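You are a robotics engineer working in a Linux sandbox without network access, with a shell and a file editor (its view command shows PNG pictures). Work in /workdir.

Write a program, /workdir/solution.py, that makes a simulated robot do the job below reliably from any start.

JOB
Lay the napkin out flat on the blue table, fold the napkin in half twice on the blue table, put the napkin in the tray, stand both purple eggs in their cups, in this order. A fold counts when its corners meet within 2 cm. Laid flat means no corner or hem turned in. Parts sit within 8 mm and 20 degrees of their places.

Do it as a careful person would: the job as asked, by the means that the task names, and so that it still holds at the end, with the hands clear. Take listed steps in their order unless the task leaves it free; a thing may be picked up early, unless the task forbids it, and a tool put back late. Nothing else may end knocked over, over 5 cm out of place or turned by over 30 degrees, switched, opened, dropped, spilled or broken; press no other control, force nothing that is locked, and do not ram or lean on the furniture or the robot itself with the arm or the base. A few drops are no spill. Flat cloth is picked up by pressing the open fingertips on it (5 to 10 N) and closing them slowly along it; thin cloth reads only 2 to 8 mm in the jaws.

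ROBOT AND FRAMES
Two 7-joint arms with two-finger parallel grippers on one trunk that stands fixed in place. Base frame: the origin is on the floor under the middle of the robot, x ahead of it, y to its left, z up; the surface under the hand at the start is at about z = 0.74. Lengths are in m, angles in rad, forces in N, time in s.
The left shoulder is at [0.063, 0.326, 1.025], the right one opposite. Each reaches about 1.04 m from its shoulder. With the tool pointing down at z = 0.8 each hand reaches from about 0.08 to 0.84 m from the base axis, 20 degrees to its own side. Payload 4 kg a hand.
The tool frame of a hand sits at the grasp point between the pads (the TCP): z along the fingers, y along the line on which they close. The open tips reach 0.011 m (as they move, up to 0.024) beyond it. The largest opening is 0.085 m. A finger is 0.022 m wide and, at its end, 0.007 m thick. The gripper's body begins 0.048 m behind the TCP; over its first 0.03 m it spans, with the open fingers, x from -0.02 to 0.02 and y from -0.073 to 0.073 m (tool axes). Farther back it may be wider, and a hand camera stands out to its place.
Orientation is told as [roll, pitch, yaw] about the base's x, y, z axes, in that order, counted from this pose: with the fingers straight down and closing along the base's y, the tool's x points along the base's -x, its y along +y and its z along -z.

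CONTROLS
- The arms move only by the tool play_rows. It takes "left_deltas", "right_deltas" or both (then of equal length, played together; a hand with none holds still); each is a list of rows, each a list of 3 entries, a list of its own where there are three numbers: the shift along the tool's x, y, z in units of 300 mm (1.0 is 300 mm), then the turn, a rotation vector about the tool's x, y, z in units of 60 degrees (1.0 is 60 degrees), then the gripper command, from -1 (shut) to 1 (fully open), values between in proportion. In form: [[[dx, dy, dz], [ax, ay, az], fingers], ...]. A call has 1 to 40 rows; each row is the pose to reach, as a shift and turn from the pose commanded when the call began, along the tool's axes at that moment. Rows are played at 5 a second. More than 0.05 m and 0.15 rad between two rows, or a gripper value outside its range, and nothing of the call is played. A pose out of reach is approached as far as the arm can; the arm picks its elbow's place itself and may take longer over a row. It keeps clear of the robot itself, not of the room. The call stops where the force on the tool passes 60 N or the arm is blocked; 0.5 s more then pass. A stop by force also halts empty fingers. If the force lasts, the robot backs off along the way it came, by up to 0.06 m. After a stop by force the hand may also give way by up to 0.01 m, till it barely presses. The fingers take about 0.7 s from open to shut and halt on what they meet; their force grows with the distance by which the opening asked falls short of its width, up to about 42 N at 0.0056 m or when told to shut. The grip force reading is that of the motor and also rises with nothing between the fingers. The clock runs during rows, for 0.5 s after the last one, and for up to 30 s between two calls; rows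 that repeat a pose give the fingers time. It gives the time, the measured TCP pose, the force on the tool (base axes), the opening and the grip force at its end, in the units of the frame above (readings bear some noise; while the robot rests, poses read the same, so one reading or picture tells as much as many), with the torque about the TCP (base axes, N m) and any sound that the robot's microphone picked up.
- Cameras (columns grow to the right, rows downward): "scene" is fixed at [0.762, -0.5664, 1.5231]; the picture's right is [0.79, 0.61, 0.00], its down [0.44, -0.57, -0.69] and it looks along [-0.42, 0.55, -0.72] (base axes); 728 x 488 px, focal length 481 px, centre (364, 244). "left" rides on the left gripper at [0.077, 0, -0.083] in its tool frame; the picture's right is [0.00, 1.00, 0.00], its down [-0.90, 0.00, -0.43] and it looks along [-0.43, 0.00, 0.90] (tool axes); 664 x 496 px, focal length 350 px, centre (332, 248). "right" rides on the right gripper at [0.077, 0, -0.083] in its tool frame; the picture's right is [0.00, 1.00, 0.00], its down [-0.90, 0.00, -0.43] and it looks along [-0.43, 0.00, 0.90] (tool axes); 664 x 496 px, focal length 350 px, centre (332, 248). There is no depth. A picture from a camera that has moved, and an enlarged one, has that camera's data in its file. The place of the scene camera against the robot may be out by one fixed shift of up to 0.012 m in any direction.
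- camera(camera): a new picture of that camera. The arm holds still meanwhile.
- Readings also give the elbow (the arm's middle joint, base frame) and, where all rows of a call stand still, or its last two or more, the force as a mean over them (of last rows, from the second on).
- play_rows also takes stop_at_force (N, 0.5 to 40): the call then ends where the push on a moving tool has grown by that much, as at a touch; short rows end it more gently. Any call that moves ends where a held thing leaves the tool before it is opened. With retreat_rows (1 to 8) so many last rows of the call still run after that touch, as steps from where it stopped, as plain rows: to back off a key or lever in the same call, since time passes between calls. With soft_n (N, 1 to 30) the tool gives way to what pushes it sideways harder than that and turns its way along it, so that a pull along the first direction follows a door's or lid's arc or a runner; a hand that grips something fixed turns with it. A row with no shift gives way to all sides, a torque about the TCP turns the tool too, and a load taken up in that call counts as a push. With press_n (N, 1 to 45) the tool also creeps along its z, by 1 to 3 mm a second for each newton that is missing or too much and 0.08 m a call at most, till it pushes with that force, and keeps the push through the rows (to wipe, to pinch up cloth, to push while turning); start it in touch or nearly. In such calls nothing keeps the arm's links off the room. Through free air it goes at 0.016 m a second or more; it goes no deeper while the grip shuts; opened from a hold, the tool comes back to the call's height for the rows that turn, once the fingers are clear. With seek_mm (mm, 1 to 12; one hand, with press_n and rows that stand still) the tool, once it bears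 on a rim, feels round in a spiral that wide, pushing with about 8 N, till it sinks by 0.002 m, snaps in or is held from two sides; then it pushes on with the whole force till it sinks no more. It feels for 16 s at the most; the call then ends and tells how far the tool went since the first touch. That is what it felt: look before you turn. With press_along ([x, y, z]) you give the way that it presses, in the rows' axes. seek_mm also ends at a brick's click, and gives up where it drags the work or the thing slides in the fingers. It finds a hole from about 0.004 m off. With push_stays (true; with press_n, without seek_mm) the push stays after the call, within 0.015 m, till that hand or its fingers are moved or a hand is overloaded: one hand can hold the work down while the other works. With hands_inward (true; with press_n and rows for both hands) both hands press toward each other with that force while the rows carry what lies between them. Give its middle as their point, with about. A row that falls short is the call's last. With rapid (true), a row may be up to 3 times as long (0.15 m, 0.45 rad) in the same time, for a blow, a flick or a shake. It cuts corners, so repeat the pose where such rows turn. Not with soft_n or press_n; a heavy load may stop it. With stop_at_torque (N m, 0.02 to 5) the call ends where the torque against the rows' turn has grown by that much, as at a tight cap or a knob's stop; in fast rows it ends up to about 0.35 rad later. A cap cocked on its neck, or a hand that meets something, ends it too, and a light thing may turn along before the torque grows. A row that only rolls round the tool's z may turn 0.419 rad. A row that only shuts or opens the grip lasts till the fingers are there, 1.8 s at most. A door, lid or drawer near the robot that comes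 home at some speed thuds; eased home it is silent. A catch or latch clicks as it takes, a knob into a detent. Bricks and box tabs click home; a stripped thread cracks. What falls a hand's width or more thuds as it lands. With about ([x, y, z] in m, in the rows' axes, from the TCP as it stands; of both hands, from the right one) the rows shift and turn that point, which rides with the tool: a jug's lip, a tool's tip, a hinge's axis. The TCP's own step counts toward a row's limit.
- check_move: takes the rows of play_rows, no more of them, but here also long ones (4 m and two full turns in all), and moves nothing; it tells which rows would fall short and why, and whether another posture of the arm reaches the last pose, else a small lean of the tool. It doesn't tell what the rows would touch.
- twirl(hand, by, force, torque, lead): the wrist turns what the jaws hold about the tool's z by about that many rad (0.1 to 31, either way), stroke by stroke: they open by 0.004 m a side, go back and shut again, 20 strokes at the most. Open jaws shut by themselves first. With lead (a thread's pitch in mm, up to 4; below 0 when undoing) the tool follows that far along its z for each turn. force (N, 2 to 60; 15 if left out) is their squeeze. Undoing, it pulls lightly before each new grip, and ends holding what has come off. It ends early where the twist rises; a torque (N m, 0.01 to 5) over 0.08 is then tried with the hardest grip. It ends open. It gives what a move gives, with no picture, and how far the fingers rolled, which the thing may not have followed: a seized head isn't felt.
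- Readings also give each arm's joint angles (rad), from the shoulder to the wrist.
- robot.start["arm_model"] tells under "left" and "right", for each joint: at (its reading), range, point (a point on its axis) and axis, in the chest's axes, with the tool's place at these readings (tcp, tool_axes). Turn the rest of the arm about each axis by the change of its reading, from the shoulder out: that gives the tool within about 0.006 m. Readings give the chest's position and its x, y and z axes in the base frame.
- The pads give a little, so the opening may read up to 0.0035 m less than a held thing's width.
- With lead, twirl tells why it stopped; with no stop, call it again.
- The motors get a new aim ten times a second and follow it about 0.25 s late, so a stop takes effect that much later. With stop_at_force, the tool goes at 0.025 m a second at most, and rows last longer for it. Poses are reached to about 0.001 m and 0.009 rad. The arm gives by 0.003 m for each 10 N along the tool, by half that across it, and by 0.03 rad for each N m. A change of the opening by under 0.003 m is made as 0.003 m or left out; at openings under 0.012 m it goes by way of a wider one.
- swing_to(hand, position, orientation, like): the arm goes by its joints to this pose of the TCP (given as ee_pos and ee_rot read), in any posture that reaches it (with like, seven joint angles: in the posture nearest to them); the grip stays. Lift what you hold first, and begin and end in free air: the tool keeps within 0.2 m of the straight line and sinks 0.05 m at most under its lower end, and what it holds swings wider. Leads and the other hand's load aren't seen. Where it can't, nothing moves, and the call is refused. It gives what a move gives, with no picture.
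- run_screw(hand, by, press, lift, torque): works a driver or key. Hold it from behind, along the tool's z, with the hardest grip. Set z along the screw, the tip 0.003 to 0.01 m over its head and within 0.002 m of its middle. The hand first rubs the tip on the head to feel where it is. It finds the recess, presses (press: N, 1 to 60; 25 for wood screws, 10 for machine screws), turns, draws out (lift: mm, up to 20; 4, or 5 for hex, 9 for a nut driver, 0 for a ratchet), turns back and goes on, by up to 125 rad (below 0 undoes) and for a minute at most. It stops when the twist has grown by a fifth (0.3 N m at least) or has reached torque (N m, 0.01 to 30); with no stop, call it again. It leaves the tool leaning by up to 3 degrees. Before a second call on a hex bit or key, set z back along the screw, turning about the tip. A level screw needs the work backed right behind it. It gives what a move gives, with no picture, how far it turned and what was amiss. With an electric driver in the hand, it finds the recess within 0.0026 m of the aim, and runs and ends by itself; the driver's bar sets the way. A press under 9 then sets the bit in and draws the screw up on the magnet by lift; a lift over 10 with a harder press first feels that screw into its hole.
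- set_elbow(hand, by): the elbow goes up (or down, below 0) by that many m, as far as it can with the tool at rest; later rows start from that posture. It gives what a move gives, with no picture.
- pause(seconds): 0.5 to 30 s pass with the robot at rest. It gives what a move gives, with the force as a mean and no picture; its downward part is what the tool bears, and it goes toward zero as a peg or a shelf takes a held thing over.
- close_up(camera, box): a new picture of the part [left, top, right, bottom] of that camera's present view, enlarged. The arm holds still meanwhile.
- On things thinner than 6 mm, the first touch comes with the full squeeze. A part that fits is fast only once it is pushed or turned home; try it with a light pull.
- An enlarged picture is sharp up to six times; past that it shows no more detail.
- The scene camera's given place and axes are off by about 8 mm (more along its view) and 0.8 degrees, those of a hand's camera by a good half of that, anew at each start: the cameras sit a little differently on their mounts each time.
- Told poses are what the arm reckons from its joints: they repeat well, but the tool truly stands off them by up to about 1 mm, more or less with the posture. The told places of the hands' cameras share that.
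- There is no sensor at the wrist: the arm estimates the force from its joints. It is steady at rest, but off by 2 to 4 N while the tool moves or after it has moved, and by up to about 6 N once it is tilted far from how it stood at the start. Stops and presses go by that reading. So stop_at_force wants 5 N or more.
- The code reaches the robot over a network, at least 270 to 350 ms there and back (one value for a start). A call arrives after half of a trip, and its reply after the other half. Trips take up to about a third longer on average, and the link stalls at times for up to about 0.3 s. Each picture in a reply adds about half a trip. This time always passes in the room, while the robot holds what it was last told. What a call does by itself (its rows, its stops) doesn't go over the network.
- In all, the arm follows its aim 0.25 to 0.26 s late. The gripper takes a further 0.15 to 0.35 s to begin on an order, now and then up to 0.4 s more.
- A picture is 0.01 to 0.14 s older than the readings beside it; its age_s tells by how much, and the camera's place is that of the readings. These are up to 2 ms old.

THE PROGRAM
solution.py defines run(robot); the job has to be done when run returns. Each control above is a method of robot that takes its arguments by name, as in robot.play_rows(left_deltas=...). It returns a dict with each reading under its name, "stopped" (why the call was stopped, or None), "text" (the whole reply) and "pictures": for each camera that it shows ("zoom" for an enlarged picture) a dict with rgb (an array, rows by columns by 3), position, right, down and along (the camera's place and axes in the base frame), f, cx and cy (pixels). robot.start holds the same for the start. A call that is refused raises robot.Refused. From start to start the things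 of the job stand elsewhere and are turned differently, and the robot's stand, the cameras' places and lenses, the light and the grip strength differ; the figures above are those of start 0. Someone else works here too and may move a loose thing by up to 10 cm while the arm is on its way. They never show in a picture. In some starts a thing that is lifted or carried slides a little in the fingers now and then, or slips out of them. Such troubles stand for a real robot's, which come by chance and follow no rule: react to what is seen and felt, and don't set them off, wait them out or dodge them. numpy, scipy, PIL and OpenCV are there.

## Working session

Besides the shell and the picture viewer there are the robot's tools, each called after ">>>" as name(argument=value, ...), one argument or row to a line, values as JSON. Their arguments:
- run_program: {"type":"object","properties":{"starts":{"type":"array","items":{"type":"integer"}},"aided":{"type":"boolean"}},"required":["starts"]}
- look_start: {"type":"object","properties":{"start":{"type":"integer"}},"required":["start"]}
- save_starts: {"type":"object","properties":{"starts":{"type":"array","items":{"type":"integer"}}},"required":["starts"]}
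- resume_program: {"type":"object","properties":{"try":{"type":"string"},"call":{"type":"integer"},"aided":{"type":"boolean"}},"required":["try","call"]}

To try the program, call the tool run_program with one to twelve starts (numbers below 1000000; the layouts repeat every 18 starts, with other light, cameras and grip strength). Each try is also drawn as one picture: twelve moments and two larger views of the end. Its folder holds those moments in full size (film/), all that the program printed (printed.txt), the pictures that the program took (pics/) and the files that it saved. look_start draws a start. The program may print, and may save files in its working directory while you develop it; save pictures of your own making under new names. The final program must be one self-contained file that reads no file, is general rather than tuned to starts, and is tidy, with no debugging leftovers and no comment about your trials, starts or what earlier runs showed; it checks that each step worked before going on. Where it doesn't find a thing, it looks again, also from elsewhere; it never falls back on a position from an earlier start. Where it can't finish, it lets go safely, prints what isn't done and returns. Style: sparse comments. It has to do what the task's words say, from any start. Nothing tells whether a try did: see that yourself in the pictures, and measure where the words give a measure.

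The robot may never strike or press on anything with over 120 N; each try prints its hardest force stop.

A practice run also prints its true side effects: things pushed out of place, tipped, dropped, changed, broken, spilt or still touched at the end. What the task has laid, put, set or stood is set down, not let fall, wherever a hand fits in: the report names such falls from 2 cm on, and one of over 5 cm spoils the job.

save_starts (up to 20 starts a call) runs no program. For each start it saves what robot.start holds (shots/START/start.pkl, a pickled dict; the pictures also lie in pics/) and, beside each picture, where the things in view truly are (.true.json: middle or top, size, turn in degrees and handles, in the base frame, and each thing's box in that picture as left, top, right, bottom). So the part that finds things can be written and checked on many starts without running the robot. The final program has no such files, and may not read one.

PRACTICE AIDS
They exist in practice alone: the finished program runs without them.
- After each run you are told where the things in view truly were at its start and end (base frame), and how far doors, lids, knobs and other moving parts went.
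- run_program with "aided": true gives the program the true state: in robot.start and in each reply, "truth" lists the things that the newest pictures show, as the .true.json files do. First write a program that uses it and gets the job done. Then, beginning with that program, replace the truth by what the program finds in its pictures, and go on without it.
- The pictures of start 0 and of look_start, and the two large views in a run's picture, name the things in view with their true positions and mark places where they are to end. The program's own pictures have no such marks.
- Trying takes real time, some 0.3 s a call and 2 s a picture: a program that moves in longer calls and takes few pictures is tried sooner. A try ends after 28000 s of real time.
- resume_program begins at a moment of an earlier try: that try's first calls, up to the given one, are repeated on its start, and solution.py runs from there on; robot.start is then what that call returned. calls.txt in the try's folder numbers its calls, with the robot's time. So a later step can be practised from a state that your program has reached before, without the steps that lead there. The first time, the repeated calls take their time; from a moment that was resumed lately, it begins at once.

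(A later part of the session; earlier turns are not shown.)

```bash
cd /workdir/dev; cat job.py
```

```text
class GiveUp(Exception):
    pass


Grip = namedtuple("Grip", "pose inward turn")
Hold = namedtuple("Hold", "p inward corner slant")
SIGN = {"left": 1, "right": -1}
OTHER = {"left": "right", "right": "left"}
CLOTH_Z = TABLE + 0.001
HELD = 0.0008
BITE = (-0.006, 0.037)
INSET = 0.03
PATIENCE = 2000


def on_table(hand, p):
    """The pose within reach, leaning if it can so that both fingertips stay level."""
    level = in_reach(hand, p, heading(p.yaw))
    return grounded(level if level and np.linalg.norm(level.lean) < 0.8 else reachable(hand, p))


def awkward(p):
    """How ill the pose suits a pinch: by its lean, by uneven fingertips and by a low camera."""
    return (2 * max(np.linalg.norm(p.lean) - 0.3, 0) + 30 * max(abs(p.rot[2, 1]) - 0.07, 0)
            + 200 * max(0.05 - (p.rot @ EYE)[2], 0))


def grip_at(hand, point, inward, bite=BITE, then=None, tilt=0.0):
    """A pinch with the fingers that far inward of the point, and room in the wrist to face another way then."""
    tip = v3(point + inward * np.mean(bite), CLOTH_Z)
    turn = 0 if then is None else np.clip(wrap(angle(then) - angle(inward)), -1.7, 1.7)
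    p = on_table(hand, pose(tip, fit_yaw(hand, tip, angle(inward) - PI / 2, turn), bite[1] - bite[0]))
    return Grip(p.but(lean=p.lean - tilt * inward), inward, turn)


def room(poses):
    """The gap between the two hands, each taken as a few balls."""
    balls = [[(p.back(d).tip, r) for d, r in ((0.03, 0.035), (0.1, 0.055), (0.17, 0.05), (0.25, 0.06), (0.33, 0.07))]
             + [(p.tip + p.rot @ EYE, 0.04)] for p in poses.values()]
    return min(dist(p, q) - r - s for p, r in balls[0] for q, s in balls[1]) if len(balls) == 2 else 1


def outward(hand, hold, way):
    """Which way the held edge faces once the napkin is laid."""
    return heading(hold.slant) * (way, SIGN[hand])


def spread_grips(holds, way):
    return {h: grip_at(h, k.p, k.inward, BITE, -outward(h, k, way), 0.04) for h, k in holds.items()}


def hem_stretches(cloth):
    """Stretches of the outline, anticlockwise, that may be one hem: worth, length, and the holds at either end."""
    line, n = cloth.line, len(cloth.line)
    hull = cv2.convexHull(line.astype(np.float32))
    dents = np.array([cv2.pointPolygonTest(hull, p, True) for p in line.tolist()])

    def smooth(i, run):
        return -40 * dents.take(i + np.arange(run), mode="wrap").max()

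    def plain(i):
        return [Hold(*cloth.edge(line[i % n]), None, 0)]

    def by(k, lead, side):
        across = unit(lead + side)
        return [Hold(*cloth.edge(k.p + INSET * lead), k.p, 0), Hold(*cloth.edge(k.p + INSET * side), k.p, PI / 2),
                Hold(k.p + INSET * across, across, k.p, PI / 4)]

    corners = [k for k in cloth.points() if k.match > 0.6]
    for k in corners:
        i = cloth.index(k.p)
        yield 1.5 + smooth(i, 270), 0.23, by(k, k.a, k.b), plain(i + 270)
        yield 1.5 + smooth(i - 270, 270), 0.23, plain(i - 270), by(k, k.b, k.a)
        for m in corners:
            run = (cloth.index(m.p) - i) % n
            if abs(k.kind - m.kind) == 1 or 320 < run < 1100 * dist(k.p, m.p) < 400:
                yield 3 if 250 < run < 420 else 1.5, SIDE - 2 * INSET, by(k, k.a, k.b), by(m, m.b, m.a)
    if cloth.area > 0.8 * SIDE ** 2:
        frame = cloth.frame()
        for p, q in zip(frame, np.roll(frame, -1, 0)):
            ends = [[Hold(*cloth.edge(r), None, 0)] for r in (p + INSET * unit(q - p), q - INSET * unit(q - p))]
            yield 2.9 - 20 * (cloth.gap(p) + cloth.gap(q)), min(dist(ends[0][0].p, ends[1][0].p), SIDE - 2 * INSET), *ends
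    for i in range(0, n, 40):
        yield smooth(i, 240), 0.22, plain(i), plain(i + 240)


def best_holds(cloth, spent, clear):
    """Where the hands should take the napkin, how far apart to draw them, and whether to lay it along x or against it."""
    options = []
    for worth, span, firsts, seconds in hem_stretches(cloth):
        for first, second, way in itertools.product(firsts, seconds, (1, -1)):
            holds = dict(zip(HANDS, (second, first)[::way]))
            chord, (dx, dy) = dist(first.p, second.p), holds["left"].p - holds["right"].p
            if dy < (0.03 if dx < 0 else 0.1) or not all(cloth.true[cloth.index(k.p)] and clear(k.p) for k in holds.values()):
                continue
            poses = {h: g.pose for h, g in spread_grips(holds, way).items()}
            score = worth + 4 * chord - abs(dx) - 0.5 * (bool(first.slant) + bool(second.slant)) - sum(map(awkward, poses.values()))
            score -= 0.8 * sum(dist(holds["left"].p, p) + dist(holds["right"].p, q) < 0.1 for p, q in spent)
            if room(poses) > 0.01:
                options.append((score, holds, max(span - 0.005, min(chord, 0.26)) - 0.018 * (bool(first.slant) + bool(second.slant)), way))
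    return max(options, key=lambda option: option[0])[1:] if options else None


class Job:
    def __init__(self, robot):
        self.arms = Arms(robot)

    # Looking

    def survey(self):
        """Finds the tray and the cups, and from the cups how the hand cameras really sit."""
        A = self.arms
        first = A.robot.start["pictures"]["right"]
        A.swing("right", pose([0.45, -0.28, 1.02], PI, OPEN))
        A.swing("left", pose([0.45, 0.26, 1.02], PI, OPEN))
        for aim in ((0.48, -0.18), (0.58, -0.18), (0.38, -0.18), (0.48, -0.35), (0.48, 0.0)):
            A.travel({"right": aimed("right", v3(aim, RIM), 0.68, lean=(-0.3, 0))})
            wide = A.shot("right")
            tray = find_tray(wide)
            cups = tray and find_cups(wide, tray[0], 0.15)
            if cups is not None:
                break
        else:
            raise GiveUp("the tray with the cups was not found")
        for _ in range(3):
            views = []
            for hand in ("right", "left"):
                if hand == "left":
                    A.travel({"right": pose([0.4, cups[0, 1] - 0.4, 1.0], PI - 0.5, OPEN)})
                straight = angle(cups[0] - SHOULDER[hand][:2]) + PI
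                for far, turn, aside in ((0.45, 0, 0.13), (0.45, 0, -0.13), (0.4, 1.2, 0), (0.2, 1.2, 0), (0.2, -1.2, 0), (0.4, -1.2, 0)):
                    yaw = straight + turn
                    A.travel({hand: aimed(hand, v3(cups.mean(0) + aside * perp(heading(yaw)), CUP_TOP), far, yaw)})
                    pic = A.shot(hand)
                    seen = find_cups(pic, cups.mean(0), 0.04)
                    log("cups", hand, far, seen)  #D
                    if seen is not None:
                        views.append((hand, pic, seen))
            A.travel({"left": pose([0.45, cups[0, 1] + 0.4, 1.05], PI, OPEN)})
            if all(sum(v[0] == h for v in views) >= 4 for h in HANDS):
                mount, cups, misfit = calibrate(views)
                log("calib", A.reply["time"], mount["left"], mount["right"], cups, float(misfit))  #D
                if misfit < 5:
                    break
        else:
            raise GiveUp("the hand cameras could not be checked on the cups")
        A.mount, self.cups = mount, cups
        self.tray, self.tray_way = find_tray(corrected(wide, mount["right"])) or tray
        log("tray", self.tray, self.tray_way)  #D
        self.edge = self.tray[0] - 0.195
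        self.site = np.array([max(self.edge + 0.04, 0.31) + SIDE / 2, self.tray[1] + 0.38])

    def over_tray(self, xy, margin):
        off = xy - self.tray
        return (abs(off @ self.tray_way) < TRAY[0] / 2 + margin) & (abs(off @ perp(self.tray_way)) < TRAY[1] / 2 + margin)

    def cloth_in(self, pic, lo, hi, near=None):
        plan = Plan(pic, lo, hi, CLOTH_Z)
        x, y = plan.grid.transpose(2, 0, 1)
        return find_cloth(plan, ~self.over_tray(plan.grid, 0.016) & (x > self.edge + 0.005) & (y < self.tray[1] + 0.735), near)

    def rest(self, hand):
        y = self.site[1] + (0.35 if hand == "left" else -0.42)
        return pose([0.42, y, 1.0], fit_yaw(hand, [0.42, y], PI, 0, 2 * PI), OPEN)

    def overview(self, aim=None, hand="left", busy=False):
        """The whole napkin from above; with busy, the other hand stays where it is."""
        A = self.arms
        aim, cloth = self.site if aim is None else aim, None
        for elsewhere in ((0.15, 0), (0, 0.2), (0, -0.2), (-0.1, 0)):
            goals = {hand: aimed(hand, v3(aim, TABLE), 0.66, lean=(-0.3, 0))}
            A.travel(goals if busy else {**goals, OTHER[hand]: self.rest(OTHER[hand])})
            cloth = self.cloth_in(A.shot(hand), aim - 0.35, aim + 0.35)
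            report("overview", A, cloth)  #D
            if cloth and (cloth.whole or busy or dist(cloth.middle, aim) < 0.03):
                break
            aim = cloth.middle if cloth else self.site + elsewhere
        if not cloth:
            raise GiveUp("the napkin was not found")
        return cloth

    def close_looks(self, grips, points):
        """The napkin round each point, seen from just over the grip there."""
        A = self.arms
        views = {h: aimed(h, v3(p, TABLE), 0.21, grips[h].pose.yaw, grips[h].pose.lean) for h, p in points.items()}
        if room(views) < 0.01:
            views = {h: g.pose.back(0.12).but(width=OPEN) for h, g in grips.items()}
        A.travel(views)
        return {h: self.cloth_in(A.shot(h), p - 0.09, p + 0.09, p) for h, p in points.items()}

    def confirmed(self, holds, grips):
        """The holds as they look from close by, or None if the napkin is no longer there."""
        fresh = {}
        for h, cloth in self.close_looks(grips, {h: k.p + 0.01 * k.inward for h, k in holds.items()}).items():
            k = holds[h]
            if not cloth or cloth.gap(k.p if k.corner is None else k.corner) > 0.025:
                return None
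            same = [c.p - k.corner for c in cloth.points() if k.corner is not None and dist(c.p, k.corner) < 0.02 and c.match > 0.6]
            p = k.p + sum(same[:1])
            fresh[h] = k._replace(p=p if k.slant else cloth.edge(p)[0])
        return fresh

    # Handling cloth

    def pinch(self, grips, tries, least=HELD, most=0.02, step=0.006, press=7):
        """Presses the open fingertips down and shuts them; tells whether all hold cloth.

        Each try says how much wider the outer and the inner finger start, and whether the outer one does the closing alone."""
        A = self.arms
        todo = grips
        for k, (outer, inner, sweep) in enumerate(tries):
            poses = {h: g.pose.moved(v3(g.inward) * (inner - outer) / 2).but(width=g.pose.width + outer + inner) for h, g in todo.items()}
            if k:
                self.stroke({h: -tries[k - 1][2] * g.inward for h, g in todo.items()}, max(p.width for p in poses.values()))
            if not A.travel({h: p.back(0.04) for h, p in poses.items()}, ({h: p.back(0.005) for h, p in poses.items()}, 0.03), height=0.78):
                return False
            now = dict(A.at)
            wide = max(p.width for p in poses.values())
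            parts = [1] * 4 + list(np.linspace(1, 0.015 / wide, round(wide / step) - 1)) + [0] * 3
            A.play([{h: now[h].but(width=now[h].width * f).moved(v3(g.inward) * sweep * now[h].width / 2 * (1 - f)) for h, g in todo.items()}
                    for f in parts], press_n=press)
            log("  pinch", A.reply["time"], [(h, np.round(A.at[h].lean, 2).tolist(), round(A.at[h].yaw, 2), A.width(h)) for h in todo])  #D
            todo = {h: g for h, g in grips.items() if not least < A.width(h) < most}
            if not todo:
                return True
        return False

    def holding(self, hands=HANDS):
        return all(HELD < self.arms.width(h) < 0.02 for h in hands)

    def carry(self, *legs, **kw):
        """Goes through the legs, also after one hand has lost the cloth; tells whether all hands still hold it."""
        A = self.arms
        hands = list(legs[0][0])
        rows = A.route(*legs)
        for _ in range(4):
            if A.play(rows, **kw) or "left the tool" not in (A.reply["stopped"] or ""):
                break
            log("  lost", [A.width(h) for h in hands])  #D
            if all(A.width(h) < HELD for h in hands):
                break
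            i = min(range(len(rows)), key=lambda i: dist(rows[i][hands[0]].tip, A.at[hands[0]].tip))
            rows = between(A.at, rows[i]) + rows[i + 1:]
        return not A.reply["stopped"] and self.holding(hands)

    def let_go(self, hands=HANDS, width=0.05):
        A = self.arms
        height = max(A.at[h].tip[2] * self.holding([h]) for h in hands)
        if height > 0.78:
            ahead = max(self.edge + 0.2 - min(A.at[h].tip[0] for h in hands), 0) if height > 0.95 else 0
            over = {h: A.at[h].moved((ahead, 0, 0)) for h in hands}
            A.go({h: reachable(h, p) for h, p in over.items()}, ({h: reachable(h, p.but(tip=v3(p.tip, 0.765))) for h, p in over.items()}, 0.025))
        now = {h: A.at[h].but(width=max(width, A.at[h].width)) for h in hands}
        A.play([now] * 3 + between(now, {h: p.back(0.06) for h, p in now.items()}, 0.025))

    def stroke(self, ways, width=OPEN, rows=9):
        """Presses the shut fingers down and opens them: one stays, the other strokes the cloth the given way."""
        now = dict(self.arms.at)
        self.arms.play([{h: now[h].but(width=width * f).moved(v3(way) * width / 2 * f) for h, way in ways.items()}
                        for f in [0] * 4 + list(np.linspace(0.15, 1, rows)) + [1]], press_n=6)

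    def sweep(self, starts, way):
        """Sets the fingers down shut at the starts and sweeps from there, with the moving finger a little raised."""
        A = self.arms
        starts = {h: p.but(lean=p.lean - 0.03 * way) for h, p in starts.items()}
        A.go(({h: A.at[h].but(tip=v3(A.at[h].tip, TABLE + 0.045)) for h in starts}, 0.02),
             ({h: p.moved(0.04 * UP) for h, p in starts.items()}, 0.02, 5), (starts, 0.015))
        self.stroke({h: way for h in starts}, rows=13)
        self.let_go(starts)

    # Laying flat

    def draw_apart(self, span):
        """Lifts the held cloth a little and draws the hands that far apart, or until it is taut; gives how far they are."""
        A = self.arms
        self.carry(({h: reachable(h, A.at[h].moved(0.06 * UP)) for h in HANDS}, 0.02))
        chord = A.at["left"].tip - A.at["right"].tip
        more = span - np.linalg.norm(chord)
        if more > 0.005 and self.holding():
            self.carry(({h: reachable(h, A.at[h].moved(SIGN[h] * unit(chord) * more / 2)) for h in HANDS}, 0.005), stop_at_force=12)
            if A.reply["stopped"] and self.holding():
                return dist(A.at["left"].tip, A.at["right"].tip) - 0.015
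        return span

    def spread(self, holds, grips, span, way, turn_over, flap=0.0):
        """Hangs the napkin from both hands and lays it down, trailing, along x or against it."""
        A = self.arms
        forward = -way if turn_over else way
        end = self.site[0] + forward * (SIDE / 2 - BITE[1] - flap)

        def at(back, z):
            back, z = (back - flap, z - flap) if z > 0.8 else (back, z)
            row = {h: pose([end - forward * back, self.site[1] + SIGN[h] * span / 2, z], g.pose.yaw + g.turn, 0) for h, g in grips.items()}
            return {h: on_table(h, p) if z < 0.8 else reachable(h, p) for h, p in row.items()}

        while room(at(0.25, 1.13)) < 0.01:
            span += 0.01
        span = self.draw_apart(span)
        if room(at(0.25, 1.13)) < 0.01 or not any(self.holding([h]) for h in HANDS):
            return
        top = at(0.39, 1.085)
        lift = [(at(0.25, 1.13), 0.04), (top, 0.02), (top, 1, 5)]
        lay = [(at(0.37, 1.07), 0.025), (at(0.27, 1.035), 0.025), (at(0.025, 0.765), 0.025), (at(0, TABLE + 0.004), 0.012)]
        held = self.carry(*lift, *lay)
        if held and turn_over:
            A.play([{h: A.at[h].but(width=OPEN) for h in HANDS}] * 3)
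            self.sweep(at(0.03 + flap, TABLE + 0.004), np.array([forward, 0]))
        elif held:
            self.stroke({h: outward(h, k, way) for h, k in holds.items()}, 0.06)
        log("  laid", A.reply["time"], way, span, held, turn_over)  #D

    def at_corners(self, cloth):
        """For the near and for the far pair of corners, the ways inward and a function for poses on them."""
        frame = cloth.frame()
        first = min(range(4), key=lambda i: frame[i] @ (1, -1))
        for pair in ((first, first + 1), (first - 1, first - 2)):
            corners = {h: frame[i % 4] for h, i in zip(HANDS, pair)}
            inward = {h: unit(cloth.middle - p) for h, p in corners.items()}
            yield inward, lambda within, z: {h: on_table(h, pose(v3(p + inward[h] * within, TABLE + z), fit_yaw(h, p, angle(inward[h]) + PI / 2), 0))
                                             for h, p in corners.items()}

    def stroke_corners(self, cloth):
        for inward, at in self.at_corners(cloth):
            self.arms.travel(at(0.092, 0.04), (at(0.092, 0.004), 0.015), height=0.79)
            self.stroke({h: -way for h, way in inward.items()})
            self.arms.go({h: self.arms.at[h].back(0.045) for h in HANDS})

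    def press_corners(self, cloth):
        A = self.arms
        for _, at in self.at_corners(cloth):
            A.travel(at(0.065, 0.03), (at(0.045, 0.007), 0.012), (at(0.014, 0.004), 0.008), height=0.79)
            A.play([dict(A.at)] * 5, press_n=6)
            A.go({h: A.at[h].back(0.05) for h in HANDS})

    def slide(self, cloth):
        """Draws the flat napkin under two fingertips to where both hands reach its far hem and the tray is clear; tells whether it did."""
        A = self.arms
        goal = np.array([max(self.edge + 0.02, 0.31) + SIDE / 2, self.site[1] - 0.015])
        f = begun_at(cloth.frame(), FAR)
        dx, dy = goal - f.mean(0)
        far = {h: grip_at(h, p, -FAR).pose for h, p in (("left", f[1]), ("right", f[0] + (0, INSET)))}
        if dx < 0.02 and abs(dy) < 0.025 and all(abs(p.lean[0]) < 0.005 and abs(p.lean[1]) < 0.4 for p in far.values()) or dist(goal, f.mean(0)) < 0.008:
            return False
        ends = dict(zip(HANDS, f[1::-1] if dx > 0.01 else f[2:]))
        starts = {h: p + 0.1 * (cloth.middle - p) * 2 for h, p in ends.items()}
        hem = unit(starts["left"] - starts["right"])

        def at(z, part):
            spin = Rot.from_rotvec(UP * (PI / 2 - angle(hem)) * part / 2)
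            return {h: on_table(h, pose(spin.apply(v3(p - f.mean(0))) + v3(f.mean(0) + part * np.array([dx, dy]), TABLE + z),
                                        fit_yaw(h, p, PI) + (PI / 2 - angle(hem)) * part / 2, 0)) for h, p in starts.items()}

        log("SLIDE", dx, dy, PI / 2 - angle(hem))  #D
        A.travel(at(0.03, 0), (at(0.004, 0), 0.012), height=0.79)
        A.go((at(0.004, 0), 1, 5), (at(0.004, 1), 0.006), press_n=5)
        A.go({h: A.at[h].back(0.05) for h in HANDS})
        return True

    def flatten(self):
        """Gives the four corners of the napkin once it lies flat, or None if it will not."""
        A = self.arms
        aim, spent, turn_over, stuck = self.site + (0.06, 0), [], False, 0
        for _ in range(10):
            cloth = self.overview(aim)
            stuck = stuck + 1 if cloth.area < 0.55 * SIDE ** 2 else 0
            aim, stroked = None, cloth.flat(0.88, 0.3, 0.042, 0.045) and not cloth.flat(0.965, 0.338, 0.008, 0.008)
            if stroked:
                self.stroke_corners(cloth)
                TAG[0] = "stroked"  #D
                cloth = self.overview()
            if cloth.flat(0.93, 0.325, 0.016, 0.018):
                if self.slide(cloth):
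                    TAG[0] = "slid"  #D
                    cloth = self.overview()
                self.press_corners(cloth)
                TAG[0] = "pressed"  #D
                cloth = self.overview()
                if cloth.flat(0.965, 0.338, 0.0105, 0.012):
                    self.kind = cloth.kind()
                    return cloth.frame()
            if A.reply["time"] > VAR.get("limit", 1e9):  #D
                raise GiveUp("time")  #D
            choice = best_holds(cloth, spent, lambda p: not self.over_tray(p, 0.03))
            if not choice or stuck > 3 or A.reply["time"] > PATIENCE:
                break
            holds, span, way = choice
            # What the strokes have not opened is tucked under.
            turn_over = stroked and not turn_over and not any(k.slant for k in holds.values()) and max(map(cloth.gap, cloth.frame())) > 0.0105
            TAG[0] = f"w{way}" + "T" * int(turn_over)  #D
            log("CYCLE", TAG[0], span, *[x for k in holds.values() for x in (k.p, "-CDS"[(k.corner is not None) + round(k.slant / (PI / 4))])])  #D
            spent.append([k.p for k in holds.values()])
            holds = self.confirmed(holds, spread_grips(holds, way))
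            if holds:
                grips = spread_grips(holds, way)
                if self.pinch(grips, [(0, 0, 1), (0, 0.02, 0), (0, 0.035, 0)]):
                    self.spread(holds, grips, span, way, turn_over)
                    spent = [[A.at[h].tip[:2] for h in HANDS]]
                self.let_go()
        return None

    # Folding

    def flip(self, starts, goals, layers):
        """Takes the hem at the starts, so many layers thick, over to the goals on the opposite hem; tells whether it got there."""
        A = self.arms
        along, least = unit(sum(goals.values()) - sum(starts.values())), (HELD, 0.0022)[layers - 1]
        grips = {h: grip_at(h, p, along, (-0.005, 0.038)) for h, p in starts.items()}

        def over(t, z):
            shifts = {h: along * 0.0215 + (goals[h] - starts[h] - (0.06 + 0.005 * layers) * along) * t for h in starts}
            return {h: reachable(h, g.pose.moved(v3(shifts[h], z - 0.001)).but(width=0)) for h, g in grips.items()}

        # Tilted so that the outer finger rests on the table and the inner one on the cloth.
        tilted = {h: g._replace(pose=g.pose.but(lean=g.pose.lean - VAR["tilt"][layers - 1] * along)) for h, g in grips.items()}
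        if not (self.pinch(tilted, [(0, 0, 1)], least) and self.carry((over(0.08, 0.04), 0.025), (over(0.2, 0.08), 0.025), (over(0.2, 0.08), 1, 2))
                and all(A.width(h) > least for h in starts)):
            log("  missed", [A.width(h) for h in starts])  #D
            A.go((over(0, 0.004), 0.015))
            self.stroke({h: -along for h in starts}, 0.06)
            self.let_go(starts)
            return False
        arc = [(over(t, z), 0.025) for t, z in ((0.3, 0.095), (0.5, 0.11), (0.75, 0.085), (0.9, 0.045))]
        arrived = self.carry(*arc, (over(1, 0.01), 0.015))
        pair("carried", A, True)  #D
        self.let_go(starts, OPEN)
        return arrived

    def press_down(self, corners, inward, z):
        """Slides the shut fingers out over the corners, just above them, and presses them down."""
        A = self.arms

        def at(within, up):
            return {h: on_table(h, pose(v3(p + inward[h] * within, TABLE + z + up), fit_yaw(h, p, angle(inward[h]) + PI / 2), 0)) for h, p in corners.items()}

        A.travel(at(0.08, 0.035), (at(0.07, 0.003), 0.012), (at(0.02, 0), 0.008), height=0.79)
        A.play([{h: A.at[h] for h in corners}] * 5, press_n=6)
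        A.go({h: A.at[h].back(0.05) for h in corners})

    def folded(self):
        TAG[0] = "folded"  #D
        cloth = self.overview()
        pair("look", self.arms)  #D
        gaps("FOLD", self.arms)  #D
        return cloth

    def neat(self, cloth, folds):
        return cloth.folds(FAR) == folds and not cloth.faults(FAR, self.kind)

    def mend(self, cloth, faults):
        """Sweeps out the top layer's hem where it is turned back, or else draws its corners onto those below."""
        A = self.arms
        f = cloth.facing(FAR)
        out, corners = unit(f[2] + f[3] - f[0] - f[1]), {"left": f[2], "right": f[3]}

        def at(hands, inset, within, z, part=0):
            places = {h: corners[h] + SIGN[h] * inset * perp(out) - within * out + (part * faults[h] if part else 0) for h in hands}
            return {h: on_table(h, pose(v3(p, TABLE + z), fit_yaw(h, p, angle(out) + PI / 2), 0)) for h, p in places.items()}

        turned = [h for h in faults if faults[h] is None]
        log("MEND", turned, list(faults))  #D
        if turned:
            A.travel(at(turned, 0.035, 0.068, 0.045))
            self.sweep(at(turned, 0.035, 0.068, 0.004), out)
            pair("swept", A, True)  #D
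            self.press_down({h: corners[h] for h in turned}, {h: unit(SIGN[h] * perp(out) - out) for h in turned}, 0.008)
        else:
            A.travel(at(faults, 0.03, 0.03, 0.03, 1), (at(faults, 0.03, 0.03, 0.006, 1), 0.012), height=0.79)
            A.go((at(faults, 0.03, 0.03, 0.006, 1), 1, 4), (at(faults, 0.03, 0.03, 0.006), 0.004), press_n=3)
            A.go({h: A.at[h].back(0.05) for h in faults})

    def fold_once(self, square):
        """Turns the far half over onto the near half; gives the napkin as it lies then."""
        f = begun_at(square, FAR)
        hem = unit(f[1] - f[0])
        mark(self.arms, f[3], unit(f[3] - f[0]), [(f[0], f[3]), (f[1], f[2])])  #D
        inset = min((VAR["inset"], 0.04, 0.03), key=lambda d: max(awkward(grip_at("right", f[0] + d * hem, -FAR).pose), 0.4))
        self.flip(*({"left": p - VAR["inset"] * hem, "right": q + inset * hem} for p, q in (f[1::-1], f[2:])), 1)
        cloth = self.folded()
        for _ in range(VAR.get("mends", 1)):
            faults = cloth.folds(FAR) == 1 and cloth.faults(FAR, self.kind)
            if faults:
                self.mend(cloth, faults)
                cloth = self.folded()
        return cloth

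    def fold_twice(self, cloth):
        """Turns the right end of the doubled napkin over onto its left end; gives the napkin as it lies then."""
        for within in VAR["within"]:
            if self.neat(cloth, 1):
                f = cloth.facing(FAR)
                across = unit(f[0] + f[1] - f[2] - f[3])
                mark(self.arms, f[2], unit(f[2] - f[3]), None)  #D
                if self.flip({"left": f[3] + within * across}, {"left": f[2] + within * across}, 2):
                    self.neat(self.folded(), 2)  #D
                    self.press_down({"left": f[2]}, {"left": unit(across + unit(f[3] - f[2]))}, 0.012)
                cloth = self.folded()
        return cloth

    def open_up(self, cloth):
        """Hangs a napkin that is folded once from its top layer, and lays it down on its other face; tells whether it got hold."""
        frame = cloth.facing(FAR)
        along = unit(frame[3] - frame[2])
        inward, holds, grips = perp(along), {}, {}
        for h, corner in zip(HANDS, frame[2:]):
            point = corner + SIGN[h] * INSET * along
            places = point + np.mgrid[22:37, -22:-7].reshape(2, -1).T @ np.array([inward, along]) / 1000
            depth = (cloth.weave(places, inward, along, 2)[1] - point) @ inward
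            holds[h] = Hold(point, inward, None, 0)
            grips[h] = grip_at(h, point, inward, (depth - 0.001, depth + 2 * CHECK + 0.001), -outward(h, holds[h], -1))
        held = self.pinch(grips, [(0, 0, 0), (0.001, 0.001, 0), (0.001 - CHECK, 0.001 + CHECK, 0)], most=0.0028, step=0.004)
        if held:
            self.spread(holds, grips, SIDE - 2 * INSET - 0.005, -1, True, 0.021)
        self.let_go()
        return held

    def shake_out(self, cloth):
        """Hangs the napkin from the top layer near its open corner, and lays it down trailing."""
        A = self.arms
        corner = cloth.line[np.argmax(cloth.line @ heading(2.36))]
        inward = unit(cloth.middle - corner)
        grip = grip_at("left", corner + 0.048 * inward if cloth.true[cloth.index(corner)] else cloth.middle, inward, (-0.017, 0.017))
        grip = grip._replace(pose=grip.pose.moved((TRAY_FLOOR - TABLE) * UP))

        def at(t, z):
            return {"left": reachable("left", pose(v3(self.site + t * heading(0.85), z), grip.pose.yaw, 0))}

        A.travel({"right": self.rest("right")})
        if self.pinch({"left": grip}, [(w, w, 0) for w in (0, 0.005, 0.013)]):
            up = [({"left": reachable("left", A.at["left"].moved(z * UP))}, step) for z, step in ((0.06, 0.02), (0.44, 0.04))]
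            self.carry(*up, (at(-0.2, 1.2), 0.03), (at(-0.2, 1.2), 1, 4), (at(-0.1, 1.12), 0.03), (at(0.17, 0.78), 0.03), (at(0.2, 0.75), 0.015))
        self.let_go(["left"])

    def fold_napkin(self):
        """Gives the napkin once it lies folded twice; begins anew where a fold does not come out right."""
        while self.arms.reply["time"] < PATIENCE:
            square = self.flatten()
            log("VARIANT", VAR)  #D
            cloth = self.folded() if square is None else self.fold_twice(self.fold_once(square))
            if square is not None and self.neat(cloth, 2):
                return cloth
            log("REDO", self.arms.reply["time"])  #D
            if cloth.area < 0.6 * SIDE ** 2 and not (cloth.folds(FAR) == 1 and self.open_up(cloth)):
                self.shake_out(cloth)
        raise GiveUp("the napkin would not fold with its corners meeting")
```

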